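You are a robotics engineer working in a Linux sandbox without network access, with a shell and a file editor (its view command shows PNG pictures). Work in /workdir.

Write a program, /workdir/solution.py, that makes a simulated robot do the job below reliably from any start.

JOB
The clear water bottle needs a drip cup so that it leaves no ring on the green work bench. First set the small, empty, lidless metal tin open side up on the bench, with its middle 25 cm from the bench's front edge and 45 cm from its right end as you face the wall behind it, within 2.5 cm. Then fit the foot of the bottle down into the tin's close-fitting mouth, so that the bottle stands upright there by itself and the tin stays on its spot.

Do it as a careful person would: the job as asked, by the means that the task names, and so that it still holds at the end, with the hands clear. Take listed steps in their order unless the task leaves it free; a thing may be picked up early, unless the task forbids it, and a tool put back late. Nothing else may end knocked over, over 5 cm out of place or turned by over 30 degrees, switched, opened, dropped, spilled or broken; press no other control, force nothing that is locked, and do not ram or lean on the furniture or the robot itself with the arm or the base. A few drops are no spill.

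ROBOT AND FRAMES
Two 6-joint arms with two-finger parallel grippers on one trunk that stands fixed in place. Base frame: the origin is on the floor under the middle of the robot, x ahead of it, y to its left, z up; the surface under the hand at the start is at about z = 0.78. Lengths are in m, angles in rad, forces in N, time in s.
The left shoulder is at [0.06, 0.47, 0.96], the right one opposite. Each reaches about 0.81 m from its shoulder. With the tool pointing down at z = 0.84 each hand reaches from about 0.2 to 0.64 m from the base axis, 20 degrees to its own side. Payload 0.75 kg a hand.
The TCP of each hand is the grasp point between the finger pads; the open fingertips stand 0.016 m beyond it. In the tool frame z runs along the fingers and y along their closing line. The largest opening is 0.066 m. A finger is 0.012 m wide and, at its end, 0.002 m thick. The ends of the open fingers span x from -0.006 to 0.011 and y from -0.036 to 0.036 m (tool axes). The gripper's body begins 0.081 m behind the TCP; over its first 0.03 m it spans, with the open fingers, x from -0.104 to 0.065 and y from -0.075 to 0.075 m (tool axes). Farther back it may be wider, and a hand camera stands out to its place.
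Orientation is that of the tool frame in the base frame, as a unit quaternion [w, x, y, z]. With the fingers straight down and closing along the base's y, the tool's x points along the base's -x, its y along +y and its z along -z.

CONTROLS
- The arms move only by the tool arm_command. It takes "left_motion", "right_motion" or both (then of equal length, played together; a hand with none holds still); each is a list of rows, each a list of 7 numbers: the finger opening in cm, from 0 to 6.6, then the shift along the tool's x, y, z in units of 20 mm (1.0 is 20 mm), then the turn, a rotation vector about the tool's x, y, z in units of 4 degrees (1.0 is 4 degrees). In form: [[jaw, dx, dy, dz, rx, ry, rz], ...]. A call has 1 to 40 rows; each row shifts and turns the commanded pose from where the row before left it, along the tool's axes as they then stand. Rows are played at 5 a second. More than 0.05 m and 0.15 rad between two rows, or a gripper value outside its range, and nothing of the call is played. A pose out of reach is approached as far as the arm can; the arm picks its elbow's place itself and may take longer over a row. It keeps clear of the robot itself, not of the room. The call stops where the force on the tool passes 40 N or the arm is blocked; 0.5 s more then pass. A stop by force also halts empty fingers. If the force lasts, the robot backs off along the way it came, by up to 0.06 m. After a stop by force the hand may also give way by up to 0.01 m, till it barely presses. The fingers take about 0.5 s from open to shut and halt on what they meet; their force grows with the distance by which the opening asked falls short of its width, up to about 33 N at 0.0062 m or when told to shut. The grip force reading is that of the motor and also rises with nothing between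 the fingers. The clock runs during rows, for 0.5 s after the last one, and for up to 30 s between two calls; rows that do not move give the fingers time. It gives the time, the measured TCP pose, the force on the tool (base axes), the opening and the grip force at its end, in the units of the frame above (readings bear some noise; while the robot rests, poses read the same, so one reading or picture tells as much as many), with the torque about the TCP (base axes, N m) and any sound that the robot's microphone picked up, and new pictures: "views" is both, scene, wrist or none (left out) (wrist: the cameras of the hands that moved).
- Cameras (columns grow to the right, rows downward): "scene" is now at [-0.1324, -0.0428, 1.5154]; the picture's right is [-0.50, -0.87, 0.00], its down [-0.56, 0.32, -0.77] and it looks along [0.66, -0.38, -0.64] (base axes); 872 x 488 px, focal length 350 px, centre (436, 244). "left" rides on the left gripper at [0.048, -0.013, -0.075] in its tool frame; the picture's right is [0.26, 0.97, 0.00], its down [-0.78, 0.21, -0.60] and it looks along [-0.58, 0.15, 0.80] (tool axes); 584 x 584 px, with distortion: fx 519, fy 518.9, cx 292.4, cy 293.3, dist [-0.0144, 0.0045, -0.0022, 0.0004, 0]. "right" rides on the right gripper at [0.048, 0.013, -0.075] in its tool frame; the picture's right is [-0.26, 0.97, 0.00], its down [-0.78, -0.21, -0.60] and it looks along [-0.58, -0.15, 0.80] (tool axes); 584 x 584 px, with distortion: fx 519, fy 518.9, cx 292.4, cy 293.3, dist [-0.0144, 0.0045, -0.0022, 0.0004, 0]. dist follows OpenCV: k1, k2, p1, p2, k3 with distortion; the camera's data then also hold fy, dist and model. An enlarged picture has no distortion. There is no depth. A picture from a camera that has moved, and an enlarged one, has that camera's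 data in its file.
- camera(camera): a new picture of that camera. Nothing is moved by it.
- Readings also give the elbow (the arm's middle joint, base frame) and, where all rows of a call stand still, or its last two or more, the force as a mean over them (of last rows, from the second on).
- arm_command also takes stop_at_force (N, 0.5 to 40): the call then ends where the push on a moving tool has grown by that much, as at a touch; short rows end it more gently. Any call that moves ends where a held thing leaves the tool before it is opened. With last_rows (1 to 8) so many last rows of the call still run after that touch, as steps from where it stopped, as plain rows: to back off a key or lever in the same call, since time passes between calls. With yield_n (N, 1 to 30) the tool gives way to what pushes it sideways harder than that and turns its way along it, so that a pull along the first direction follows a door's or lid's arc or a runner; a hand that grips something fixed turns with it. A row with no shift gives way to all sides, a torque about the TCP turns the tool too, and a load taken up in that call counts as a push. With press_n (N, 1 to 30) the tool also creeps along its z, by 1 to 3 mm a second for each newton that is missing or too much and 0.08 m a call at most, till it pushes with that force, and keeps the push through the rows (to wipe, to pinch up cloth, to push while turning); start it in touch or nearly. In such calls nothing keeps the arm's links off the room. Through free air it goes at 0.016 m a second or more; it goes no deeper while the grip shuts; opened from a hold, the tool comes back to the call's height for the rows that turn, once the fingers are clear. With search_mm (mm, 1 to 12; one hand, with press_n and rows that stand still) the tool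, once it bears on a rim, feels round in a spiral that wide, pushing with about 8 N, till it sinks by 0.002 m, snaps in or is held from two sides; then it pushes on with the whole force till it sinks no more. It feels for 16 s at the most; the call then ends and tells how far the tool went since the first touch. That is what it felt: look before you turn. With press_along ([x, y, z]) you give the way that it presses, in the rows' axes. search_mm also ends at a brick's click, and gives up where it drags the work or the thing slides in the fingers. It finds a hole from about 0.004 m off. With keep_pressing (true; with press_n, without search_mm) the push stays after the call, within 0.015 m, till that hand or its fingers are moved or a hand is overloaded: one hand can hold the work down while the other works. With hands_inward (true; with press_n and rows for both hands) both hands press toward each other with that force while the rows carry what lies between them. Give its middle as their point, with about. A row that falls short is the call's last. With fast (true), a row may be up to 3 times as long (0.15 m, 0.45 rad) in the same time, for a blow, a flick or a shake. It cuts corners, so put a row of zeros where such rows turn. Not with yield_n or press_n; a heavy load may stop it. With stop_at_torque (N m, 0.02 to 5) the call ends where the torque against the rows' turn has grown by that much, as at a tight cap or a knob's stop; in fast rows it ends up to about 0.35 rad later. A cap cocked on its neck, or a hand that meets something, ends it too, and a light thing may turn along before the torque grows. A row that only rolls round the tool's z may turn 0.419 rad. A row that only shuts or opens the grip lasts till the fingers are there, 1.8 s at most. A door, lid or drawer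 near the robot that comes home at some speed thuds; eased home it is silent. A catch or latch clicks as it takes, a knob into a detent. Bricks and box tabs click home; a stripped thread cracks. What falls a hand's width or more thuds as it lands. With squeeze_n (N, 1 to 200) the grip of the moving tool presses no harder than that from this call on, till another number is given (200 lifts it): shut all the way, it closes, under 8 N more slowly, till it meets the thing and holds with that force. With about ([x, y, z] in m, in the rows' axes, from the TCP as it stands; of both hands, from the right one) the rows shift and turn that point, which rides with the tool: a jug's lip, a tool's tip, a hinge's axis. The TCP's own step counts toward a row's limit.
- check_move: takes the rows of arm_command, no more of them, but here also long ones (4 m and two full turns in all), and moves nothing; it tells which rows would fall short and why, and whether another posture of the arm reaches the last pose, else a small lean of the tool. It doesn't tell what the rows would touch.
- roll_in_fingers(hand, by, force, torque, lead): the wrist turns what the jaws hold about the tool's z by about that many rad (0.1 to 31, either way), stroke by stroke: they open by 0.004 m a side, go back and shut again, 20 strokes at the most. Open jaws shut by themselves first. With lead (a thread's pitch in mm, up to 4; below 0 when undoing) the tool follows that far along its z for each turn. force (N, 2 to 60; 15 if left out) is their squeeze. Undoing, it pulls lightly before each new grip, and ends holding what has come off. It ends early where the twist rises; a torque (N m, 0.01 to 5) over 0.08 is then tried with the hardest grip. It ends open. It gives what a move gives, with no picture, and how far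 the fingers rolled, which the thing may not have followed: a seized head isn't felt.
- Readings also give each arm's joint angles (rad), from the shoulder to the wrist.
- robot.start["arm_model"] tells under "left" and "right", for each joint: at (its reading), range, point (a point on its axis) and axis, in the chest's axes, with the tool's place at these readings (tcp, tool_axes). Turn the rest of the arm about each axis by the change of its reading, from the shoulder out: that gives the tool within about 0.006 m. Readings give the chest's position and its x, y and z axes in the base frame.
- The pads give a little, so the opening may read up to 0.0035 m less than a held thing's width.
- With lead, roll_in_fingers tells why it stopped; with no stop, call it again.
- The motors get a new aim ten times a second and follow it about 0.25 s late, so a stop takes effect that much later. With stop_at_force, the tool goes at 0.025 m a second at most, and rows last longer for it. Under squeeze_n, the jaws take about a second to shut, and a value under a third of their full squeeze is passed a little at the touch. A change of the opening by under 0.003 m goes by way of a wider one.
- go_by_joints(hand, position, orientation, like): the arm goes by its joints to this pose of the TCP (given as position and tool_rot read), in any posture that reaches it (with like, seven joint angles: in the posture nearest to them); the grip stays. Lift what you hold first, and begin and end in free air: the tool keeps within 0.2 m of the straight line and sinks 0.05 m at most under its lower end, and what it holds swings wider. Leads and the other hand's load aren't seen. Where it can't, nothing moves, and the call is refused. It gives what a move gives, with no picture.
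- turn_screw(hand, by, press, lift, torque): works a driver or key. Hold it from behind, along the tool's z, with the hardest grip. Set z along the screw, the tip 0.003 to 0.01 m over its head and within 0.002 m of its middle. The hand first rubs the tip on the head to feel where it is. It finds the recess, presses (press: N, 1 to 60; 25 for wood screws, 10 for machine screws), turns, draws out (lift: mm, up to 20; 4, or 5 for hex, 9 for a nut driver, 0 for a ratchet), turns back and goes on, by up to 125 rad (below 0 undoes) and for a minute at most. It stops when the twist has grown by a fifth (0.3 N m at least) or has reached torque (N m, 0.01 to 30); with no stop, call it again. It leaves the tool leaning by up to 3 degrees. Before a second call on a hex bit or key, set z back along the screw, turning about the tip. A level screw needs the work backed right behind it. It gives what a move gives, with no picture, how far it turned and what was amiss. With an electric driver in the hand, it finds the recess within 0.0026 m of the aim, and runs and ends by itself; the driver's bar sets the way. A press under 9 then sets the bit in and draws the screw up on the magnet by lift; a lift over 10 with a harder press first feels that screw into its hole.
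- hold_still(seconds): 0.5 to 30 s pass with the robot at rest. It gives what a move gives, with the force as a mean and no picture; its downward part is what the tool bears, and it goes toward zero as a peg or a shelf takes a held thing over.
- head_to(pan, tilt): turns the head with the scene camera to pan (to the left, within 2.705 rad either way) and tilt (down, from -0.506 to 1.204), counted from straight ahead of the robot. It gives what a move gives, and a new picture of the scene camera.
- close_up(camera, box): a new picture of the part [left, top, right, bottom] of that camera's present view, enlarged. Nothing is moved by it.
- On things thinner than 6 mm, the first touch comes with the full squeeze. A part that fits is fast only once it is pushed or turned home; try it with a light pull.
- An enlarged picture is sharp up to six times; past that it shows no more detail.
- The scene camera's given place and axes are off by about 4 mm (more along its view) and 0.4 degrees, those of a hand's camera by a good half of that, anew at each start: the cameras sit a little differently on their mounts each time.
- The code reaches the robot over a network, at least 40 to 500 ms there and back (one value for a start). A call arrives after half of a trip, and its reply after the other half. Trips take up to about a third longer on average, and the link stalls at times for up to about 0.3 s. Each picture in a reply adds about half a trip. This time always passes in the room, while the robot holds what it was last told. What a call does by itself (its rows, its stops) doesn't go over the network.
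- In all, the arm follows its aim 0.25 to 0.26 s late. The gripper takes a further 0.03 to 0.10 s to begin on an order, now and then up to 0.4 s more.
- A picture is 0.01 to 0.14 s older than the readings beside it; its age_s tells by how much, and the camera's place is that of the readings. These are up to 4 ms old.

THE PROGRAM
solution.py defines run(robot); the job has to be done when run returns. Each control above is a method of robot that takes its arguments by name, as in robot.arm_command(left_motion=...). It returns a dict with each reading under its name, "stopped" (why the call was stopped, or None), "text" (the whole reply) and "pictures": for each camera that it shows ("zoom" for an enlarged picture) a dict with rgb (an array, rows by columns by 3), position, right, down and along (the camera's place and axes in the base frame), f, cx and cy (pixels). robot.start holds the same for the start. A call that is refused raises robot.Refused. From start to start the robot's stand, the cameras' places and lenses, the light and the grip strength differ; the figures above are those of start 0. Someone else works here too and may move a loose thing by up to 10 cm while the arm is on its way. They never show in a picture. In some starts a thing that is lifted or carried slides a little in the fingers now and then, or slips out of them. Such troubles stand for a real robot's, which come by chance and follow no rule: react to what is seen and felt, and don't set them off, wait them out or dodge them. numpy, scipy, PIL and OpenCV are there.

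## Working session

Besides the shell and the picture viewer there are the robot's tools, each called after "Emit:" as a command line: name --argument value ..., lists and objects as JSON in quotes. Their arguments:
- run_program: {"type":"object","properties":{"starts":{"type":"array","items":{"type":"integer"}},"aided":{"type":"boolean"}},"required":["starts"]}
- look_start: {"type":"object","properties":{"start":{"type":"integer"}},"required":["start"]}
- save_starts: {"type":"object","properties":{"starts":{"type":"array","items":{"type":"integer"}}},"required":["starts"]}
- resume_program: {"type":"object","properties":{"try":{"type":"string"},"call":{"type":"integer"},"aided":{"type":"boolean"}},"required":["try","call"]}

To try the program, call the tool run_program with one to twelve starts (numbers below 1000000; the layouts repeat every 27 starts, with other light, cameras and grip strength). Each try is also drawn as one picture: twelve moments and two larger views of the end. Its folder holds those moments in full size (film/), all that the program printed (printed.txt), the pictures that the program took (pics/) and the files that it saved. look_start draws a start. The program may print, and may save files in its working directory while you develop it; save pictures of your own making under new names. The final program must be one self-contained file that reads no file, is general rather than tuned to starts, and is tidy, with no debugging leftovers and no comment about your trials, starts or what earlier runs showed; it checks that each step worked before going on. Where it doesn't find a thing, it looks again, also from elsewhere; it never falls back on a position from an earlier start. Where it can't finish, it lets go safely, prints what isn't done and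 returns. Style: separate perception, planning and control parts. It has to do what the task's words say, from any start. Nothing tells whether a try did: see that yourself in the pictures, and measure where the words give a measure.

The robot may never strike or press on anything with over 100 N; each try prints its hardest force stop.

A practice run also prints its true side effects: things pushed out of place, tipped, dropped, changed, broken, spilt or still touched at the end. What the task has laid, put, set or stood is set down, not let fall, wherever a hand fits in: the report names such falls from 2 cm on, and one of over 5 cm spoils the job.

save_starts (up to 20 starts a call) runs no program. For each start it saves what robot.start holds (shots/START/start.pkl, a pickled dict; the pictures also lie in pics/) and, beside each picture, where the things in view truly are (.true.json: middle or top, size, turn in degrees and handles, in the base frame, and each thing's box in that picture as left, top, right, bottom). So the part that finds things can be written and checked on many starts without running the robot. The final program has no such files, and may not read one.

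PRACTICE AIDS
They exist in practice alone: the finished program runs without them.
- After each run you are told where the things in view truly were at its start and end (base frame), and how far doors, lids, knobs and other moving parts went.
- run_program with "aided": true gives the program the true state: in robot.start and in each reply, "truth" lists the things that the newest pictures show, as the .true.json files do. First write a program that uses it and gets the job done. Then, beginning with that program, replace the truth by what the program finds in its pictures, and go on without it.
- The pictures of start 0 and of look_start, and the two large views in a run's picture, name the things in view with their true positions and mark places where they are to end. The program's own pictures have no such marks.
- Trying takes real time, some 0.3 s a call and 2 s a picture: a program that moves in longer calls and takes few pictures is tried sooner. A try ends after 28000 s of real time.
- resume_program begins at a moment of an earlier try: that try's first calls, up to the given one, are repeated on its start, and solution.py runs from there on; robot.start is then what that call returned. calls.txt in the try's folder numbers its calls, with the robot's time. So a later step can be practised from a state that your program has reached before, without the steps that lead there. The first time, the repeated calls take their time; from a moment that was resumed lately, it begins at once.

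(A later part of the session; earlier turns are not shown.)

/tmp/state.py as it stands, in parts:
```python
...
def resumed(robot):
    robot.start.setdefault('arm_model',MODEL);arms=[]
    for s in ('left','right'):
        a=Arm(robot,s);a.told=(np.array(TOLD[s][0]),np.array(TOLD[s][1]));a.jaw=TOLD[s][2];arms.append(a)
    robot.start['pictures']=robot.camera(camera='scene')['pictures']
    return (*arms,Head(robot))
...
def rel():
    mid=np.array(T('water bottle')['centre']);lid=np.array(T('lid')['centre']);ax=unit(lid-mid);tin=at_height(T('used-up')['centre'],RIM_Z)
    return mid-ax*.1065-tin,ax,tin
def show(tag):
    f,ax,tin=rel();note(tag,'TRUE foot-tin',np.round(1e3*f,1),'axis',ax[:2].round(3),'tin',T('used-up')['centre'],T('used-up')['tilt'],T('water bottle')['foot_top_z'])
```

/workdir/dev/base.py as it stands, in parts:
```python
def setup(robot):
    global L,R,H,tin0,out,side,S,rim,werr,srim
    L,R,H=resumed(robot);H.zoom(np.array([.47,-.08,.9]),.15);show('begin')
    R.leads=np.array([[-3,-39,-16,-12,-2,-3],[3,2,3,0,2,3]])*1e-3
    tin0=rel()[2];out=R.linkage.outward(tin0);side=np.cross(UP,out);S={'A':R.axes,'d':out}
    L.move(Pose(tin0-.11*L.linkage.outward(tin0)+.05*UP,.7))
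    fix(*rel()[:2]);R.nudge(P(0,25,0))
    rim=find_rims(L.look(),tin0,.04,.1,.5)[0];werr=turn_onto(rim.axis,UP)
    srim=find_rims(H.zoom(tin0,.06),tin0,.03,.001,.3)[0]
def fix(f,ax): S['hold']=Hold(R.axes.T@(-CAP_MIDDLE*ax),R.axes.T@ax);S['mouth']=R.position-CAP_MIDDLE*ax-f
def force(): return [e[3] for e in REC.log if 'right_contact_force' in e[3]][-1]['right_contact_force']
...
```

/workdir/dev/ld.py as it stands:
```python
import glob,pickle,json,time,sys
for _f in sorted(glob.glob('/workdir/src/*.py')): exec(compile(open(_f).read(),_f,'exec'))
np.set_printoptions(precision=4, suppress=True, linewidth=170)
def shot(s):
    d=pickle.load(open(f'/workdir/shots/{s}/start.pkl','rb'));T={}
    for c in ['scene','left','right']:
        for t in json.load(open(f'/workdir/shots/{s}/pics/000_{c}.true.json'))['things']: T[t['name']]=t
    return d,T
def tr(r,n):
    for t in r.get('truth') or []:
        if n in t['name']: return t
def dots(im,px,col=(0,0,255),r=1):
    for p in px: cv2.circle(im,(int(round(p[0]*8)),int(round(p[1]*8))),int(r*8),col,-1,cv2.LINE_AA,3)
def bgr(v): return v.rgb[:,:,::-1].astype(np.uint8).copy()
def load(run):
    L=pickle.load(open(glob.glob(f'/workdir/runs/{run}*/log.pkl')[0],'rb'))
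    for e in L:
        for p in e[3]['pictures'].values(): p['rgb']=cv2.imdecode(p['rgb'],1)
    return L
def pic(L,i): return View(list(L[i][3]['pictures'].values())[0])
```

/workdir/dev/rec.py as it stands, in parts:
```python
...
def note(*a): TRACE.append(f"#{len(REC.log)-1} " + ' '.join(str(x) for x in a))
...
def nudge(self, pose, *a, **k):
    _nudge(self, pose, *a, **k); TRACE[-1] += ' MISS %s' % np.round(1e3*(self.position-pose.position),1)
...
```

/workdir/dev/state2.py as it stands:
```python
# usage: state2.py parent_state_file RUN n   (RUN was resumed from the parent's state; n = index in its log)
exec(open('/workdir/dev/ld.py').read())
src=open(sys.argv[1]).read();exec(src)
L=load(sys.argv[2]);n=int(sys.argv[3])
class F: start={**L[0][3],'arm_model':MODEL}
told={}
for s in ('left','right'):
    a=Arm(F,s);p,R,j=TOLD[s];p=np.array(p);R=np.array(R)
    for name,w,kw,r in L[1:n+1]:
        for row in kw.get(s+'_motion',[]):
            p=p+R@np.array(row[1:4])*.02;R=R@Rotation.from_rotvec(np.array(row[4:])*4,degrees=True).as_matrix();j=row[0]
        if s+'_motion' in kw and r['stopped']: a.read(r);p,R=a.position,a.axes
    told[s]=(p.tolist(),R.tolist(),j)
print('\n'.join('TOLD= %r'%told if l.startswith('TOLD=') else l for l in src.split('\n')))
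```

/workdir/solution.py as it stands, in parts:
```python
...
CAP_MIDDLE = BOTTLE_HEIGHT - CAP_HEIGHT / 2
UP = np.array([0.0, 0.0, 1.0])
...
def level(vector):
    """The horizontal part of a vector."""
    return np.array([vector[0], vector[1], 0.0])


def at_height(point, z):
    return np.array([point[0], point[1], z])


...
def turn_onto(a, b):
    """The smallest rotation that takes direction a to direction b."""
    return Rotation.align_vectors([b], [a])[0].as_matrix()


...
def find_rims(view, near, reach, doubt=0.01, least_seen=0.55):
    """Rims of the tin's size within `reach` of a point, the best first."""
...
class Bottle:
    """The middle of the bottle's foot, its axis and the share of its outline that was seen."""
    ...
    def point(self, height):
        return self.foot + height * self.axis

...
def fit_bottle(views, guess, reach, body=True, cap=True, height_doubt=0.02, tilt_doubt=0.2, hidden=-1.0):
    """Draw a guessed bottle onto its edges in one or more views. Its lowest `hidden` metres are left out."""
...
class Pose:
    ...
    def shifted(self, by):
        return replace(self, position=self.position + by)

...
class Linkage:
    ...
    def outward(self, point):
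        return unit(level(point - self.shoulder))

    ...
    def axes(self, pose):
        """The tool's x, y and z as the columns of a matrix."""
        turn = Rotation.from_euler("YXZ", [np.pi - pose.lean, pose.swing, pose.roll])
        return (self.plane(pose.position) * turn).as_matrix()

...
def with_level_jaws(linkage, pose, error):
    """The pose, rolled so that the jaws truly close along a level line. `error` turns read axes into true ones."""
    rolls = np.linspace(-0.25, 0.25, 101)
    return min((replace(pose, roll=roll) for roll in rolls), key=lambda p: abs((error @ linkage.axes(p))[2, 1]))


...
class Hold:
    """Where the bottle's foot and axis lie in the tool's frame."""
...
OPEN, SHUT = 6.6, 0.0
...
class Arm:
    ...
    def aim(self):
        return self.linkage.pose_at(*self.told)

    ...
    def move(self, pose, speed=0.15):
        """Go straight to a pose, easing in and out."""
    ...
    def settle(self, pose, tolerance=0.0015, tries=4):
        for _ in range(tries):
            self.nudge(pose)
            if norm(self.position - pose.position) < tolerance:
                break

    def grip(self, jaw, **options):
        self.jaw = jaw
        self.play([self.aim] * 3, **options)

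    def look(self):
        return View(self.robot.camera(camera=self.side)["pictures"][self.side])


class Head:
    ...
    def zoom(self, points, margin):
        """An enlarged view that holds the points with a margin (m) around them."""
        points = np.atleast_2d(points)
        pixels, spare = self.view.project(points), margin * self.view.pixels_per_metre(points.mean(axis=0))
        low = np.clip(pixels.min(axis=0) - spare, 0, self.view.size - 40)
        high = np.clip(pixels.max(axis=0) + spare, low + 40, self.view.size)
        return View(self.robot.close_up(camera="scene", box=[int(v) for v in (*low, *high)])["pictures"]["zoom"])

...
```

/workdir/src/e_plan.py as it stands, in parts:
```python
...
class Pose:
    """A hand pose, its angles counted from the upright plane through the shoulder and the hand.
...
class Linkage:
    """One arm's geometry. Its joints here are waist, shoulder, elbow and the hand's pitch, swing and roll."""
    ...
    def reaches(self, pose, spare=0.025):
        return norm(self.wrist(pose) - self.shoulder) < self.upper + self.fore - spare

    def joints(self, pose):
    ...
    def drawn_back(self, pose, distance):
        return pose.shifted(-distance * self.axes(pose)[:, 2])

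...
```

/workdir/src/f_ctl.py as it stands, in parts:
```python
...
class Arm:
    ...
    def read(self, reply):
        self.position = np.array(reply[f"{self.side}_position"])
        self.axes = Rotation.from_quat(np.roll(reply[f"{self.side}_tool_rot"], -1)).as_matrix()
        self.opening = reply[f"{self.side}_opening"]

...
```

```bash
cd /workdir; dev/tr 006 | cut -c1-170 | sed -n 25,60p; cat > /tmp/a.py <<'E'
exec(open('/workdir/dev/ld.py').read())
d,T=shot(0)
K=Linkage(d,'right');print(K.upper,K.fore,K.hand,K.shoulder)
for p in ([.53,-.2],[.47,-.08],[.53,-.1],[.47,.02],[.63,-.1],[.43,-.25]):
  for lean in (1.1,1.25,1.4):
    P=Pose(np.array([*p,.865]),lean);print(p,lean,K.joints(P).round(2),K.reaches(P),K.joints(K.drawn_back(P,.1)).round(2))
print(d['arm_model']['right']['range'])
E
python3 /tmp/a.py
```

```text
#25 30.5 l N [0.4983 -0.0555 0.8091] dq [-3 53 -34 14 -9] lead [-2 2 2 -2 -4] open 0.0025 33.2 F [-19.2, 24.0, 1.9] MISS [0.3 -0.9 -4.1]
#26 31.8 l N [0.4958 -0.0549 0.8065] dq [-2 -1 7 2 -9] lead [1 -38 14 -10 -1] open 0.0025 33.0 F [18.9, -21.4, -5.8] MISS [-2.2 -0.3 -6.7]
#27 33.0 l N [0.4973 -0.0538 0.8105] dq [3 -10 8 -3 3] lead [4 -42 14 -13 3] open 0.0025 32.9 F [20.0, -24.9, -5.4] MISS [-0.7 0.8 -2.7]
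#28 carried ('used-up', [0.473, -0.076, 0.8], 2) ('water bottle', [0.53, -0.2, 0.886], 0) ('lid', [0.53, -0.2, 0.99], 0)
#30 34.9 l N [0.4983 -0.0536 0.8018] dq [1 11 10 -27 5] lead [3 6 9 -12 -2] open 0.0025 33.4 F [1.0, -1.5, 4.3] MISS [0.3 1. 0.6]
#31 down ('used-up', [0.474, -0.075, 0.791], 2) ('water bottle', [0.53, -0.2, 0.886], 0) ('lid', [0.53, -0.2, 0.99], 0)
#32 36.9 l run/grip [0.4985 -0.0536 0.8027] dq [0 1 -7 7 -1] lead [3 5 15 -19 -1] open 0.0196 0.0 F [-10.0, 11.0, 0.7] 
#33 38.5 l run/move [0.4938 -0.0479 0.8277] dq [0 -39 -23 106 -1] lead [3 -36 -10 2 0] open 0.0196 0.0 F [-0.3, 0.9, -8.2] 
#34 40.4 l run/move [0.4172 0.0801 0.8651] dq [44 -503 764 -60 238] lead [8 -26 1 6 14] open 0.0658 0.1 F [11.4, -13.9, -4.6] 
#35 released ('used-up', [0.469, -0.077, 0.789], 0) ('water bottle', [0.53, -0.2, 0.886], 0) ('lid', [0.53, -0.2, 0.99], 0)
#35 [0.2395 0.4463]
#36 Rim(centre=([0.4636, -0.0787, 0.7952]), axis=([-0.0098, -0.0155, 0.9998]), seen=(0.8444))
#36 lean 0.85
#37 43.9 r run/move [0.4648 -0.2269 1.0379] dq [550 418 378 -1156 4] lead [2 15 -8 -7 -1] open 0.0661 0.1 F [-7.9, -6.7, 0.0] 
#38 hand ('used-up', [0.469, -0.077, 0.789], 0) ('water bottle', [0.53, -0.2, 0.886], 0) ('lid', [0.53, -0.2, 0.99], 0)
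#38 Bottle(foot=([0.5309, -0.2087, 0.7725]), axis=([-0.006 , 0.0231, 0.9997]), seen=(1.0))
#39 Bottle(foot=([0.5309, -0.2087, 0.7725]), axis=([-0.006 , 0.0231, 0.9997]), seen=(1.0)) [0.5293 -0.2026 0.9796]
#40 46.4 r N [0.504 -0.2131 1.006 ] dq [-16 162 -82 -86 -27] lead [-5 10 -6 -8 -7] open 0.0661 0.2 F [-12.0, -5.5, -0.7] MISS [0.8 4.3 2. ]
#41 47.6 r N [0.5057 -0.2167 1.0046] dq [-8 1 3 -4 -8] lead [-4 -13 6 -5 -4] open 0.0661 0.0 F [9.7, 6.4, 2.3] MISS [2.5 0.7 0.6]
#42 Bottle(foot=([0.5337, -0.2066, 0.7736]), axis=([-0.0135, 0.0132, 0.9998]), seen=(1.0)) [0.5306 -0.2036 0.9804]
#43 49.7 r N [0.5293 -0.2044 0.9766] dq [-2 119 -67 -44 11] lead [-3 11 -12 -4 0] open 0.0661 0.1 F [-11.7, -4.7, 0.9] MISS [-1.3 -0.8 -1.8]
#44 50.8 r N [0.5322 -0.2029 0.9803] dq [0 3 -13 1 -1] lead [-3 8 -6 -5 -6] open 0.0661 0.0 F [-12.3, -4.8, -1.5] MISS [1.6 0.7 1.9]
#45 52.0 r N [0.5299 -0.2049 0.9753] dq [-1 0 12 0 -5] lead [-2 -15 1 -5 -2] open 0.0661 0.2 F [11.8, 7.6, 0.2] MISS [-0.7 -1.3 -3.1]
#46 53.1 r N [0.5293 -0.2024 0.9766] dq [5 -1 0 -6 5] lead [4 -16 -11 2 -1] open 0.0661 0.1 F [2.0, 1.0, -4.4] MISS [-1.3 1.2 -1.8]
#47 [0.5312 -0.2038 0.9813]
#47 at cap ('used-up', [0.469, -0.077, 0.789], 0) ('water bottle', [0.53, -0.2, 0.886], 0) ('lid', [0.53, -0.2, 0.99], 0)
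#49 54.9 r run/grip [0.5292 -0.202 0.9771] dq [1 0 -2 3 5] lead [3 -16 -9 -2 -6] open 0.0277 33.0 F [1.2, -2.0, -1.9] 
#50 shut ('used-up', [0.469, -0.077, 0.789], 0) ('water bottle', [0.529, -0.198, 0.887], 1) ('lid', [0.528, -0.196, 0.99], 1)
#51 56.5 r N [0.529 -0.2011 0.9941] dq [2 -17 -53 96 -2] lead [2 -39 -12 -4 -4] open 0.0277 32.9 F [1.5, 0.7, -13.9] MISS [-0.2 0.9 -13. ]
#52 57.7 r N [0.5289 -0.2021 1.0071] dq [-2 -23 -1 -1 6] lead [-3 -38 -11 -7 -5] open 0.0277 33.3 F [3.3, 4.1, -11.0] MISS [-0.3 -0.1 0. ]
#53 lifted ('used-up', [0.469, -0.077, 0.789], 0) ('water bottle', [0.528, -0.198, 0.917], 1) ('lid', [0.528, -0.197, 1.02], 1)
#55 61.1 r run/move [0.4733 -0.0865 1.0281] dq [229 41 -109 25 -4] lead [2 4 -17 0 -1] open 0.0277 33.6 F [-11.3, -10.7, -7.4] 
#56 62.4 r N [0.473 -0.0805 1.0069] dq [8 44 -12 10 -2] lead [2 4 -16 -1 1] open 0.0277 32.7 F [-8.3, -9.3, -3.3] MISS [-0.7 1.2 -0.2]
#58 look ('used-up', [0.469, -0.077, 0.789], 0) ('water bottle', [0.472, -0.076, 0.917], 1) ('lid', [0.471, -0.075, 1.02], 1)
#58 Rim(centre=([0.461 , -0.0782, 0.7924]), axis=([0.0227, -0.0006, 0.9997]), seen=(0.6333))
#58 Rim(centre=([0.4567, -0.0775, 0.7981]), axis=([0.0007, 0.003 , 1. ]), seen=(0.5888))
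0.30586900791024907 0.29998048269845823 0.1997120427014856 [ 0.06 -0.47  0.96]
[0.53, -0.2] 1.1 [ 0.52  0.67  1.85 -0.48  0.    0.  ] True [ 0.52  0.35  2.19 -0.49  0.    0.  ]
[0.53, -0.2] 1.25 [ 0.52  0.73  1.89 -0.73  0.    0.  ] True [ 0.52  0.46  2.26 -0.83  0.    0.  ]
[0.53, -0.2] 1.4 [ 0.52  0.81  1.91 -0.97  0.    0.  ] True [ 0.52  0.62  2.29 -1.17  0.   -0.  ]
[0.47, -0.08] 1.1 [ 0.76  0.72  1.75 -0.43  0.    0.  ] True [ 0.76  0.4   2.1  -0.46 -0.   -0.  ]
[0.47, -0.08] 1.25 [ 0.76  0.77  1.8  -0.67  0.    0.  ] True [ 0.76  0.5   2.18 -0.79 -0.    0.  ]
[0.47, -0.08] 1.4 [ 0.76  0.84  1.81 -0.91 -0.    0.  ] True [ 0.76  0.65  2.2  -1.11  0.   -0.  ]
[0.53, -0.1] 1.1 [ 0.67  0.79  1.61 -0.35  0.    0.  ] True [ 0.67  0.47  1.98 -0.41  0.   -0.  ]
[0.53, -0.1] 1.25 [ 0.67  0.83  1.66 -0.6   0.   -0.  ] True [ 0.67  0.56  2.05 -0.72  0.    0.  ]
[0.53, -0.1] 1.4 [ 0.67  0.9   1.67 -0.83 -0.    0.  ] True [ 0.67  0.69  2.08 -1.03  0.    0.  ]
[0.47, 0.02] 1.1 [ 0.87  0.88  1.41 -0.25  0.    0.  ] True [ 0.87  0.57  1.81 -0.34  0.   -0.  ]
[0.47, 0.02] 1.25 [ 0.87  0.92  1.46 -0.49  0.    0.  ] True [ 0.87  0.64  1.89 -0.64  0.   -0.  ]
[0.47, 0.02] 1.4 [ 0.87  0.97  1.49 -0.72 -0.   -0.  ] True [ 0.87  0.75  1.92 -0.93  0.    0.  ]
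[0.63, -0.1] 1.1 [ 0.58  0.99  1.19 -0.14  0.   -0.  ] True [ 0.58  0.66  1.63 -0.26  0.    0.  ]
[0.63, -0.1] 1.25 [ 0.58  1.02  1.25 -0.38  0.    0.  ] True [ 0.58  0.72  1.72 -0.55  0.   -0.  ]
[0.63, -0.1] 1.4 [ 0.58  1.07  1.28 -0.6   0.    0.  ] True [ 0.58  0.82  1.76 -0.83  0.    0.  ]
[0.43, -0.25] 1.1 [ 0.54  0.47  2.28 -0.71  0.    0.  ] True [ 0.54  0.07  2.58 -0.61  0.    0.  ]
[0.43, -0.25] 1.25 [ 0.54  0.57  2.32 -0.99  0.    0.  ] True [ 0.54  0.29  2.66 -1.05  0.    0.  ]
[0.43, -0.25] 1.4 [ 0.54  0.69  2.32 -1.27  0.    0.  ] True [ 0.54  0.59  2.67 -1.52  0.    0.  ]
[[-3.05433, 3.05433], [-1.81514, 1.22173], [0.0, 0.0], [0.03491, 3.10669], [-3.05433, 3.05433], [-1.8326, 2.19911], [-3.05433, 3.05433]]
```

```bash
cd /workdir; python3 dev/state.py 006 36 > dev/state006b.py; cat > dev/x9.py <<'E'

def run(robot):
    L,R,H=resumed(robot);H.zoom(np.array([.5,-.14,.9]),.2);show('begin')
    f,ax,tin=rel();foot=f+tin
    L.move(Pose(tin-.11*L.linkage.outward(tin)+.05*UP,.7))
    K=R.linkage;b=Bottle(foot+[0,-.005,-.006],UP);g=Pose(b.point(.09),1.35)
    R.move(K.drawn_back(g,.14).shifted(.03*UP))
    for d in (.12,.08,.05):
        R.settle(K.drawn_back(g,d),.003,2)
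        n=fit_bottle([R.look()],b,.012,cap=False);note(n)
        if n.seen>.4:
            b=n;err=turn_onto(b.axis,UP);c=R.position+err@(b.foot-R.position)
            g=with_level_jaws(K,Pose(at_height(c,g.position[2]),1.35),err);note(g)
    H.zoom(np.array([.5,-.14,.9]),.2)
    for d in (.035,.025,.015,.005,-.005):
        R.nudge(K.drawn_back(g,d));R.look();note(T('water bottle'))
    R.grip(SHUT);R.look();note(T('water bottle'));g=R.pose
    R.settle(g.shifted(.03*UP),.003,6);R.look();note(T('water bottle'))
    p=g.shifted(.035*UP+level(tin-foot))
    R.move(R.aim.shifted(level(tin-foot)),.06);R.settle(p,.003)
    L.look();R.look();H.zoom([tin,tin+.13*UP],.08);show('over')
E
cat src/*.py dev/state006b.py dev/x9.py dev/rec.py > solution.py; python3 -c "import solution"
```

```text
(no output)
```

Emit:
resume_program --try "runs/006_start0" --call 36 --aided true

```text
start 0: the program ran to its end; ended at 72 s after 33 calls; force stops 0; side effects: bottle is still touched; picture: runs/029_start0/film.png
truly, at the start (base frame, m): used-up polish tin middle [0.45, 0.08, 0.789], turned -90.0 degrees; green work bench top [0.49, 0.32, 0.78], turned -90.0 degrees; water bottle middle [0.53, -0.2, 0.886], turned -90.0 degrees; lid middle [0.53, -0.2, 0.99], turned -90.0 degrees; sole brush middle [0.55, -0.38, 0.797], turned -70.0 degrees; right bench drawer middle [0.406, -0.187, 0.662], slid to 0.0 (shut 0.0, open 0.33); right small cupboard door middle [0.774, -0.119, 1.002], turned to 0.0 degrees (shut 0.0, open 112.0)
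truly, at the end (base frame, m): used-up polish tin middle [0.469, -0.077, 0.789], turned -102.0 degrees; water bottle middle [0.468, -0.078, 0.922], turned -74.0 degrees; lid middle [0.465, -0.08, 1.026], turned -74.0 degrees; right bench drawer middle [0.406, -0.187, 0.662], slid to 0.0 (shut 0.0, open 0.33); right small cupboard door middle [0.774, -0.119, 1.002], turned to 0.0 degrees (shut 0.0, open 112.0); sole brush middle [0.55, -0.38, 0.797], turned -70.0 degrees; middle bench drawer middle [0.406, 0.32, 0.662], slid to 0.0 (shut 0.0, open 0.33); left small cupboard door middle [0.774, 0.159, 1.002], turned to 0.0 degrees (shut 0.0, open 112.0); steel water bowl middle [0.73, -0.405, 0.813], turned -90.0 degrees
truly, parts that move: right bench drawer slides from 0 (shut) to 330 (open) mm: 0 at the start, 0 to 0 on the way, 0 at the end; right small cupboard door turns from 0 (shut) to 112 (open) degrees: 0 at the start, 0 to 0 on the way, 0 at the end; middle bench drawer slides from 0 (shut) to 330 (open) mm: 0 at the start, 0 to 0 on the way, 0 at the end; left small cupboard door turns from 0 (shut) to 112 (open) degrees: 0 at the start, 0 to 0 on the way, 0 at the end
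```

```bash
cd /workdir; dev/tr 029 | cut -c1-200; ls runs/029*/pics/*.png
```

```text
#2 begin TRUE foot-tin [61. -123. -18.5] axis [0. 0.] tin [0.469, -0.077, 0.789] 0 [0.78, 0.993]
#3 43.1 l run/move [0.4046 0.0097 0.8546] dq [-99 9 184 -620 1 -288] lead [-1 9 6 -7 -2 0] open 0.0658 0.2 F [2.3, -3.0, 5.0] 
#4 47.2 r run/move [0.4101 -0.2725 0.9267] dq [554 629 1061 -2542 42 30] lead [-4 13 -3 -9 -8 -6] open 0.0661 0.0 F [-5.2, -4.6, 7.5] 
#5 49.1 r N [0.4288 -0.2597 0.8915] dq [-3 198 -84 -117 -15 -10] lead [-6 16 -2 -15 -1 -3] open 0.0661 0.0 F [-6.9, -2.1, 9.7] MISS [0.8 2.8 1.7]
#6 50.4 r N [0.4276 -0.2619 0.8896] dq [-1 8 7 -18 4 5] lead [-6 10 7 -3 3 -2] open 0.0661 0.0 F [2.9, 3.0, 5.8] MISS [-0.4 0.6 -0.2]
#7 Bottle(foot=([0.515 , -0.219 , 0.7644]), axis=([0.0143, 0.0581, 0.9982]), seen=(0.8030))
#7 Pose(position=([0.5167, -0.2118, 0.8635]), lean=1.35, roll=(-0.0449), swing=0.0)
#8 52.2 r N [0.4491 -0.2514 0.8817] dq [1 57 -89 37 10 -40] lead [-7 12 -3 -1 -3 -10] open 0.0661 0.0 F [-7.8, -2.6, 4.8] MISS [0.3 -1.2 0.7]
#9 Bottle(foot=([0.5242, -0.2155, 0.7671]), axis=([0.0224, 0.0611, 0.9979]), seen=(0.8356))
#9 Pose(position=([0.5267, -0.2086, 0.8635]), lean=1.35, roll=(-0.0449), swing=0.0)
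#10 54.4 r N [0.4847 -0.2321 0.8751] dq [-3 75 -152 79 -3 -8] lead [-7 14 -1 -6 -8 -10] open 0.0661 0.1 F [-9.6, -3.7, 6.6] MISS [0.5 0.3 0.6]
#11 Bottle(foot=([0.5302, -0.2122, 0.7704]), axis=([0.0547, 0.0576, 0.9968]), seen=(0.9620))
#11 Pose(position=([0.5358, -0.2063, 0.8635]), lean=1.35, roll=(-0.0249), swing=0.0)
#13 56.1 r N [0.5049 -0.2232 0.8704] dq [-7 47 -86 37 -8 20] lead [-6 13 -5 0 -3 -1] open 0.0661 0.0 F [-9.6, -4.1, 5.3] MISS [-1. -0.4 -0.8]
#14 {'name': 'water bottle', 'centre': [0.53, -0.2, 0.886], 'size': [0.064, 0.064, 0.213], 'yaw': -90.0, 'tilt': 0, 'foot_top_z': [0.78, 0.993]}
#15 57.3 r N [0.5135 -0.2166 0.8686] dq [6 20 -43 24 6 6] lead [-2 13 -5 0 -4 -8] open 0.0661 0.0 F [-8.4, -6.7, 5.6] MISS [-1. 1.5 -0.4]
#16 {'name': 'water bottle', 'centre': [0.53, -0.2, 0.886], 'size': [0.064, 0.064, 0.213], 'yaw': -90.0, 'tilt': 0, 'foot_top_z': [0.78, 0.993]}
#17 58.6 r N [0.5231 -0.2135 0.8662] dq [-6 23 -40 14 -7 -9] lead [-4 10 -5 3 0 -5] open 0.0661 0.0 F [-9.3, -3.7, 5.0] MISS [0.1 -0.1 -0.6]
#18 {'name': 'water bottle', 'centre': [0.53, -0.2, 0.886], 'size': [0.064, 0.064, 0.213], 'yaw': -89.0, 'tilt': 0, 'foot_top_z': [0.78, 0.993]}
#19 59.9 r N [0.5329 -0.2096 0.8647] dq [1 18 -43 29 10 5] lead [-1 11 -2 -4 -3 -3] open 0.0661 0.0 F [-8.5, -5.6, 6.0] MISS [1.3 -1. 0.1]
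#20 {'name': 'water bottle', 'centre': [0.53, -0.2, 0.886], 'size': [0.064, 0.064, 0.213], 'yaw': -89.0, 'tilt': 0, 'foot_top_z': [0.78, 0.993]}
#21 61.1 r N [0.5397 -0.2036 0.8618] dq [4 25 -37 6 1 -1] lead [-4 9 -2 1 -9 -6] open 0.0661 0.1 F [-7.7, -6.3, 5.9] MISS [-0.4 0.3 -0.6]
#22 {'name': 'water bottle', 'centre': [0.53, -0.2, 0.886], 'size': [0.064, 0.064, 0.213], 'yaw': -89.0, 'tilt': 0, 'foot_top_z': [0.78, 0.993]}
#23 62.6 r run/grip [0.5402 -0.2033 0.8619] dq [-2 -2 -3 8 -5 0] lead [-2 10 0 -8 -4 -6] open 0.0574 32.0 F [-8.9, -7.0, 3.8] 
#24 {'name': 'water bottle', 'centre': [0.53, -0.199, 0.887], 'size': [0.064, 0.064, 0.213], 'yaw': -89.0, 'tilt': 0, 'foot_top_z': [0.78, 0.993]}
#25 64.5 r N [0.5366 -0.2029 0.8742] dq [2 -62 14 87 -6 -4] lead [-4 -37 6 -9 1 -3] open 0.0574 31.7 F [10.0, 5.7, -17.5] MISS [-3.6 0.4 -17.7]
#26 65.8 r N [0.539 -0.2034 0.8879] dq [-3 -24 1 -6 1 1] lead [-4 -42 6 -15 2 0] open 0.0574 31.7 F [10.1, 6.1, -14.4] MISS [-1.2 -0.1 -4. ]
#27 67.0 r N [0.5409 -0.2048 0.8943] dq [0 -11 -1 -2 11 7] lead [-2 -36 -4 -17 -4 -5] open 0.0574 31.6 F [5.8, 1.5, -14.6] MISS [0.7 -1.5 2.4]
#28 {'name': 'water bottle', 'centre': [0.53, -0.201, 0.919], 'size': [0.064, 0.064, 0.213], 'yaw': -89.0, 'tilt': 2, 'foot_top_z': [0.811, 1.027]}
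#29 70.3 r run/move [0.4813 -0.0826 0.9141] dq [240 7 -87 40 2 -1] lead [-1 1 -10 -7 -6 -3] open 0.0574 32.1 F [-8.8, -9.0, 1.4] 
#30 71.6 r N [0.479 -0.0808 0.8975] dq [1 27 -6 18 -12 -10] lead [0 3 -13 -2 -3 3] open 0.0574 31.4 F [-8.8, -8.3, 1.0] MISS [-0.2 -0.5 0.6]
#33 over TRUE foot-tin [2.1 1. 17.6] axis [-0.029 -0.019] tin [0.469, -0.077, 0.789] 0 [0.815, 1.03]
runs/029_start0/pics/045_left.png
runs/029_start0/pics/046_scene.png
runs/029_start0/pics/047_zoom.png
runs/029_start0/pics/053_right.png
runs/029_start0/pics/056_right.png
runs/029_start0/pics/058_right.png
runs/029_start0/pics/059_zoom.png
runs/029_start0/pics/061_right.png
runs/029_start0/pics/064_right.png
runs/029_start0/pics/066_right.png
runs/029_start0/pics/068_right.png
runs/029_start0/pics/070_right.png
runs/029_start0/pics/073_right.png
runs/029_start0/pics/077_right.png
runs/029_start0/pics/081_left.png
runs/029_start0/pics/082_right.png
runs/029_start0/pics/083_zoom.png
```

```bash
cd /workdir; cat > dev/mont.py <<'E'
import cv2,numpy as np,sys,glob
# mont.py out cols height files...
out,cols,h=sys.argv[1],int(sys.argv[2]),int(sys.argv[3])
ims=[cv2.imread(f) for f in sys.argv[4:]]
ims=[cv2.resize(a,(int(a.shape[1]*h/a.shape[0]),h),interpolation=cv2.INTER_AREA) for a in ims]
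for a,f in zip(ims,sys.argv[4:]): cv2.putText(a,'/'.join(f.split('/')[1::2])[:-4],(4,14),0,.45,(0,0,255),1)
rows=[np.hstack(ims[i:i+cols]) for i in range(0,len(ims),cols)];w=max(r.shape[1] for r in rows)
cv2.imwrite(out,np.vstack([np.pad(r,((0,0),(0,w-r.shape[1]),(0,0))) for r in rows]))
E
p=runs/029_start0/pics; python3 dev/mont.py my/a.png 4 400 $p/053_right.png $p/056_right.png $p/058_right.png $p/059_zoom.png $p/064_right.png $p/082_right.png $p/081_left.png $p/083_zoom.png
```

```text
(no output)
```

View /workdir/my/a.png

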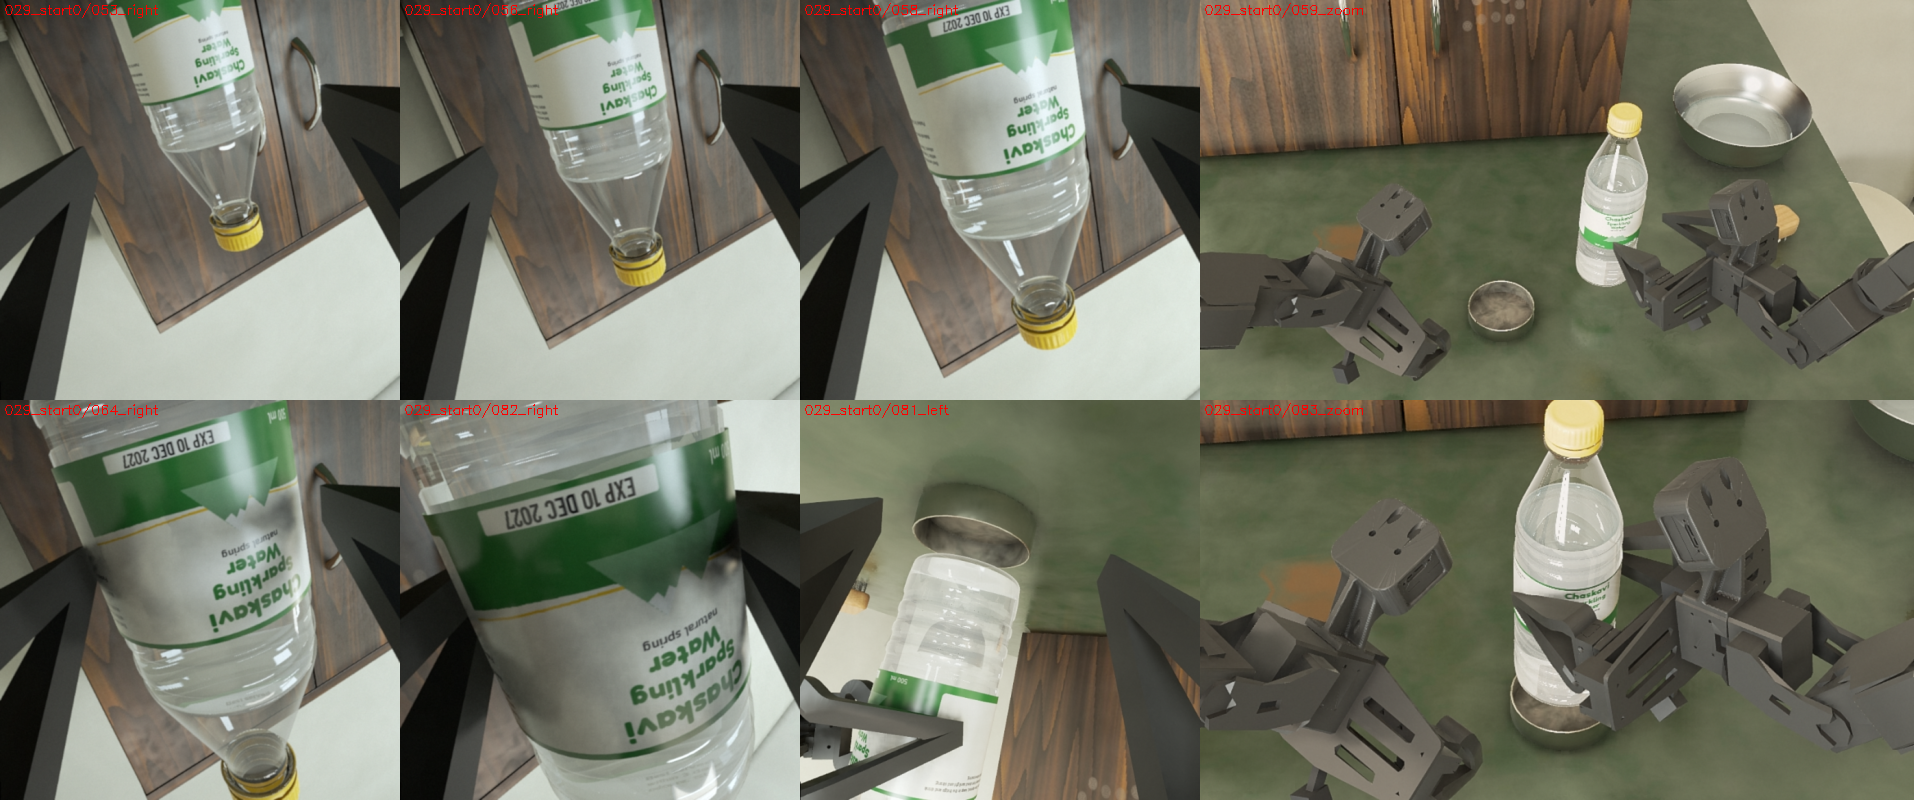

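```bash
cd /workdir; python3 dev/state2.py dev/state006b.py 029 33 > dev/state029.py; tail -1 runs/029*/calls.txt
python3 - <<'E'
s=open('dev/base.py').read()
s=s.replace("def fix(f,ax): S['hold']=Hold(R.axes.T@(-CAP_MIDDLE*ax),R.axes.T@ax);S['mouth']=R.position-CAP_MIDDLE*ax-f","def fix(f,ax): v=-.087*ax-.007*R.axes[:,2];S['hold']=Hold(R.axes.T@v,R.axes.T@ax);S['mouth']=R.position+v-f")
s=s.replace("    L.move(Pose(tin0-.11*L.linkage.outward(tin0)+.05*UP,.7))\n","").replace(";R.nudge(P(0,25,0))","").replace("[[-3,-39,-16,-12,-2,-3],[3,2,3,0,2,3]]","[[-3,-39,-14,-13,-3,-3],[3,3,5,-1,3,3]]")
s=s.replace("srim=find_rims(H.zoom(tin0,.06),tin0,.03,.001,.3)[0]","srim=find_rims(H.zoom(tin0,.06),tin0,.03,.001,.2)[0];note(rim,srim)")
open('dev/base.py','w').write(s)
E
cat src/*.py dev/state029.py dev/base.py dev/x6.py dev/rec.py > solution.py; python3 -c "import solution"
```

```text
69 71.9 s close_up
```

Emit:
resume_program --try "runs/029_start0" --call 69 --aided true

```text
start 0: the program crashed; ended at 151 s after 36 calls; force stops 0; side effects: bottle is still touched; picture: runs/030_start0/film.png
truly, at the start (base frame, m): used-up polish tin middle [0.45, 0.08, 0.789], turned -90.0 degrees; green work bench top [0.49, 0.32, 0.78], turned -90.0 degrees; water bottle middle [0.53, -0.2, 0.886], turned -90.0 degrees; lid middle [0.53, -0.2, 0.99], turned -90.0 degrees; sole brush middle [0.55, -0.38, 0.797], turned -70.0 degrees; right bench drawer middle [0.406, -0.187, 0.662], slid to 0.0 (shut 0.0, open 0.33); right small cupboard door middle [0.774, -0.119, 1.002], turned to 0.0 degrees (shut 0.0, open 112.0)
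truly, at the end (base frame, m): used-up polish tin middle [0.417, -0.126, 0.789], turned -119.0 degrees; water bottle middle [0.431, -0.123, 0.928], turned -108.0 degrees; lid middle [0.451, -0.119, 1.03], turned -108.0 degrees; right bench drawer middle [0.406, -0.187, 0.662], slid to 0.0 (shut 0.0, open 0.33); sole brush middle [0.55, -0.38, 0.797], turned -70.0 degrees; right small cupboard door middle [0.774, -0.119, 1.002], turned to 0.0 degrees (shut 0.0, open 112.0); middle bench drawer middle [0.406, 0.32, 0.662], slid to 0.0 (shut 0.0, open 0.33); steel water bowl middle [0.73, -0.405, 0.813], turned -90.0 degrees; left small cupboard door middle [0.774, 0.159, 1.002], turned to 0.0 degrees (shut 0.0, open 112.0)
truly, parts that move: right bench drawer slides from 0 (shut) to 330 (open) mm: 0 at the start, 0 to 0 on the way, 0 at the end; right small cupboard door turns from 0 (shut) to 112 (open) degrees: 0 at the start, 0 to 0 on the way, 0 at the end; middle bench drawer slides from 0 (shut) to 330 (open) mm: 0 at the start, 0 to 0 on the way, 0 at the end; left small cupboard door turns from 0 (shut) to 112 (open) degrees: 0 at the start, 0 to 0 on the way, 0 at the end
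Traceback (most recent call last):
  File "solution.py", line 799, in run
    try: _run(REC)
         ~~~~^^^^^
  File "solution.py", line 741, in run
    R.nudge(P(-3,16,t));fix(*measure('tilted'));set_yaw(yaw)
    ~~~~~~~^^^^^^^^^^^^
  File "solution.py", line 793, in nudge
    _nudge(self, pose, *a, **k); TRACE[-1] += ' MISS %s' % np.round(1e3*(self.position-pose.position),1)
    ~~~~~~^^^^^^^^^^^^^^^^^^^^^
  File "solution.py", line 618, in nudge
    self.play([start.toward(aim, share) for share in np.linspace(0, 1, count + 1)[1:]] + [aim])
    ~~~~~~~~~^^^^^^^^^^^^^^^^^^^^^^^^^^^^^^^^^^^^^^^^^^^^^^^^^^^^^^^^^^^^^^^^^^^^^^^^^^^^^^^^^^
  File "solution.py", line 786, in play
    try: _play(self, poses, **o)
         ~~~~~^^^^^^^^^^^^^^^^^^
  File "solution.py", line 597, in play
    raise Setback(f"the {self.side} arm stopped: {trouble}")
<run_path>.Setback: the right arm stopped: out of reach
```

```bash
cd /workdir; dev/tr 030 | cut -c1-230
```

```text
#2 begin TRUE foot-tin [2.1 1. 17.6] axis [-0.029 -0.019] tin [0.469, -0.077, 0.789] 0 [0.815, 1.03]
#4 Rim(centre=([0.4665, -0.0803, 0.7971]), axis=([-0.0239, -0.014 , 0.9996]), seen=(0.6444)) Rim(centre=([0.4576, -0.078 , 0.7974]), axis=([0.0002, 0.0003, 1. ]), seen=(0.4333))
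#4 === yaw 27 [-0.693 0.721 0. ]
#6 up | h 17.5 vis [-2. -2.6] tilt [2.1 2.5] kin [-0.7 -2.2 17.6] tin [0. 0.] 0 [0.78, 0.798] yaw -102.0 28.0 0.0574 [-10.5, -9.0, 0.9] [0.4 0.6 0.7]
#7 74.6 r N [0.476 -0.0748 0.8944] dq [38 -3 -16 58 75 -71] lead [3 -44 -10 1 4 0] open 0.0574 31.7 F [0.7, -1.4, -17.2] MISS [0.5 0.9 -0.9]
#9 tilted | h 16.0 vis [-4.1 -1.3] tilt [7.4 0.4] kin [-2.9 -1.1 15.1] tin [0. 0.] 0 [0.78, 0.798] yaw -102.0 26.0 0.0574 [0.7, -1.4, -17.2] [0.4 0.6 0.6]
#12 (-2, 9) | h 11.9 vis [-0. -2.3] tilt [6.7 0.6] kin [-0.7 -2.3 12.6] tin [0. 0.] 0 [0.78, 0.798] yaw -102.0 27.0 0.0574 [-3.2, -1.9, 3.2] [0.3 0.6 0.6]
#15 (-2, 4) | h 1.9 vis [-1.9 1.2] tilt [6.8 -0.5] kin [-2.5 1.2 2. ] tin [0. 0.] 0 [0.78, 0.798] yaw -102.0 27.0 0.0574 [2.0, 2.5, 1.3] [0.3 0.6 0.6]
#18 (-2, 0.5) | h -2.0 vis [-2. 1.6] tilt [6.6 -0.6] kin [-3. 1.7 -1.5] tin [0. 0.] 0 [0.78, 0.799] yaw -102.0 27.0 0.0574 [-0.3, -1.2, 2.1] [0.3 0.5 0.6]
#21 dragged | h -0.0 vis [0.2 -1. ] tilt [7.3 0.5] kin [3. -1.4 -0.9] tin [2. -1.] 1 [0.78, 0.8] yaw -102.0 27.0 0.0574 [-4.0, -7.1, 4.0] [0.3 0.5 0.6]
#22 pressed | true [1.3 0. -3.4] tilt [2.7 -0.3] kin [-1.2 1.6 -3.3] tin [4. -1.] 1 yaw -102.0 27.0 0.0574 [2.3, 3.8, 18.1]
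#23 rock 4 | true [0.5 4.5 -7. ] tilt [2.7 -18. ] kin [-4.7 6.5 -14.1] tin [2. 24.] 1 yaw -108.0 28.0 0.0571 [8.5, 7.7, 16.6]
#24 rock 6 | true [0.3 7.8 -3.6] tilt [4.8 -26.9] kin [-4.3 9.8 -18.1] tin [2. 37.] 0 yaw -111.0 31.0 0.0566 [5.1, 5.9, 14.3]
#25 circle 4 | true [-0.3 11.5 -1.8] tilt [2.1 -29. ] kin [-2.8 9.5 -20.8] tin [3. 45.] 0 yaw -113.0 34.0 0.0566 [5.0, 3.8, 13.1]
#26 circle 0 | true [-0.2 13.4 2.3] tilt [-0.9 -35.4] kin [-0.5 10.8 -24.7] tin [3. 52.] 0 yaw -112.0 36.0 0.0566 [6.5, 4.6, 10.2]
#27 circle 0 | true [1.1 16.3 9.6] tilt [0.2 -47.6] kin [1.5 19.9 -38.9] tin [2. 73.] 0 yaw -115.0 48.0 0.0563 [3.1, 1.7, 6.3]
#28 circle 0 | true [3.2 18.4 9.6] tilt [-0.2 -47.9] kin [2.4 20.4 -39.4] tin [1. 72.] 0 yaw -118.0 51.0 0.0563 [2.7, 2.4, 5.7]
#31 spiral | h 12.4 vis [5.2 18. ] tilt [-0.8 -51.1] kin [1.2 23.7 -43.6] tin [1. 71.] 0 [0.78, 0.798] yaw -119.0 55.0 0.0563 [1.5, 0.9, 4.7] [0. 0.2 0.5]
#33 143.5 r run/glide [0.479 -0.0775 0.8977] dq [-3 -102 -4 38 -6 1] lead [-2 -47 -1 8 3 3] open 0.0563 27.5 F [7.6, 7.9, -16.0] 
#33 lifted | true [0.8 -0.9 65.2] tilt [0.1 -47. ] kin [0.1 0.2 18.1] tin [1. 71.] 0 yaw -119.0 52.0 0.0563 [7.6, 7.9, -16.0]
#33 === yaw 18 [0.693 -0.721 -0. ]
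#35 up | h 65.2 vis [-3.2 0.3] tilt [0.6 47.6] kin [-0.1 -0.2 18.1] tin [-1. -71.] 0 [0.78, 0.798] yaw -119.0 52.0 0.0563 [7.6, 7.9, -16.0] [0.6 0.4 0.5]
#36 150.7 r N [0.4471 -0.1241 0.8986] dq [193 418 -88 -1203 592 -356] lead [35 112 -131 -265 90 -148] open 0.0563 28.1 F [-3.2, -7.0, 6.0] right hand out of reach, approached as far as the arm can: row 31 (row 31: joint 5 at its e
```

```bash
cd /workdir; grep -l press_n runs/0*/solution.py; for r in 007 008 009 010 011 012 014 016; do echo == $r; sed -n '/^def run(robot)/,/development recorder/p' runs/${r}*/solution.py | grep -n 'press_n' | cut -c1-250; done; dev/tr 014 | cut -c1-230 | tail -22
```

```text
runs/016_start0/solution.py
runs/017_start0/solution.py
== 007
== 008
== 009
== 010
== 011
== 012
== 014
== 016
24:        r=robot.arm_command(right_motion=[[0,0,0,0,*map(float,k)]]*n,press_n=force,press_along=list(map(float,R.axes.T@-UP)),about=list(map(float,S['hold'].foot)))
#2 begin TRUE foot-tin [-1. -1. 1.5] axis [-0.019 0.01 ] tin [0.469, -0.077, 0.789] 0 [0.799, 1.014]
#6 1 above pred [-6.6 1.4 0.6] true [-3.3 -0.1 -0.9] tilt [9.8 -0.1] tin [0. 0.] 0 yaw -102.0 -74.0 0.0274 -2.6
#7 slid pred [17.8 -2.8 -4. ] true [-1.6 -0. -4.1] tilt [4.7 0.1] tin [15. -3.] 0 yaw -99.0 -74.0 0.0274 -0.3
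#8 out pred [14.9 -2.1 8.2] true [-2.9 -0.1 8.5] tilt [1.2 0.4] tin [14. -2.] 0 yaw -99.0 -74.0 0.0274 -4.2
#12 -1 above pred [7.2 1.1 7.2] true [-2.8 -6.5 2.8] tilt [-9. 0.1] tin [14. -2.] 0 yaw -99.0 -75.0 0.0274 0.3
#13 slid pred [-9.1 -5.8 0.4] true [-3. -5.1 1.2] tilt [-6.7 0.9] tin [11. -3.] 9 yaw -99.0 -73.0 0.0274 0.8
#14 out pred [-18.6 -2. 4.8] true [-4.1 -4.4 4.5] tilt [-0.8 0.8] tin [4. -1.] 0 yaw -100.0 -73.0 0.0274 -6.6
#18 1 above pred [-4.6 1.6 1.5] true [-1.1 2.1 -0.1] tilt [9.3 -0.5] tin [4. -1.] 1 yaw -100.0 -73.0 0.0274 3.0
#19 slid pred [16.7 -1.8 -4.5] true [-1.7 0. -4.1] tilt [5.1 -1. ] tin [18. -1.] 0 yaw -100.0 -74.0 0.0274 -0.7
#20 out pred [13.8 -1.9 7.9] true [-2.2 -2.1 8.6] tilt [1.6 -0.7] tin [16. 2.] 0 yaw -100.0 -74.0 0.0274 -3.7
#24 -1 above pred [4.6 0.6 3.2] true [1.3 -5. 2. ] tilt [-9.4 0.5] tin [16. 2.] 0 yaw -100.0 -73.0 0.0274 -1.6
#25 slid pred [-11.2 0.9 -4.3] true [1. -0.7 -4. ] tilt [-5.5 0.6] tin [4. 3.] 0 yaw -100.0 -72.0 0.0274 -3.0
#26 out pred [-12.5 -0.2 10.7] true [2.3 -3.5 10.5] tilt [-1.2 0.4] tin [2. 4.] 0 yaw -100.0 -73.0 0.0274 -7.2
#30 1 above pred [-5.1 1.6 2.2] true [-2. 1.4 1.1] tilt [9.8 -0.2] tin [2. 4.] 0 yaw -100.0 -73.0 0.0274 2.3
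#31 slid pred [19. -0.9 -0.7] true [0.4 0.8 -0. ] tilt [5.5 -0.7] tin [13. 4.] 5 yaw -99.0 -73.0 0.0274 1.7
#32 out pred [13. 1.7 6.4] true [-5.9 1.3 6.6] tilt [2.8 -0.3] tin [13. 5.] 0 yaw -99.0 -73.0 0.0274 -3.7
#33 153.3 r N [0.4776 -0.0703 1.0008] dq [6 -23 53 -65 20 4] lead [-2 -42 4 -17 -11 -6] open 0.0274 33.5 F [15.9, 12.3, -5.1] MISS [-0. -0.7 -3.6]
#34 155.9 r N [0.4542 -0.0871 1.005 ] dq [6 -111 252 -315 -5 -7] lead [-13 -45 24 -48 -18 -4] open 0.0274 33.1 F [13.7, 12.8, -6.1] MISS [-1.1 3.9 1.7]
#35 156.9 r N [0.4546 -0.0882 1.0045] dq [-2 -1 4 -6 1 5] lead [-20 4 47 -89 -25 -3] open 0.0274 33.1 F [8.3, 7.8, -3.8] right hand out of reach, approached as far as the arm can: row 2 (row 2: the arm can't take that pose from th
```

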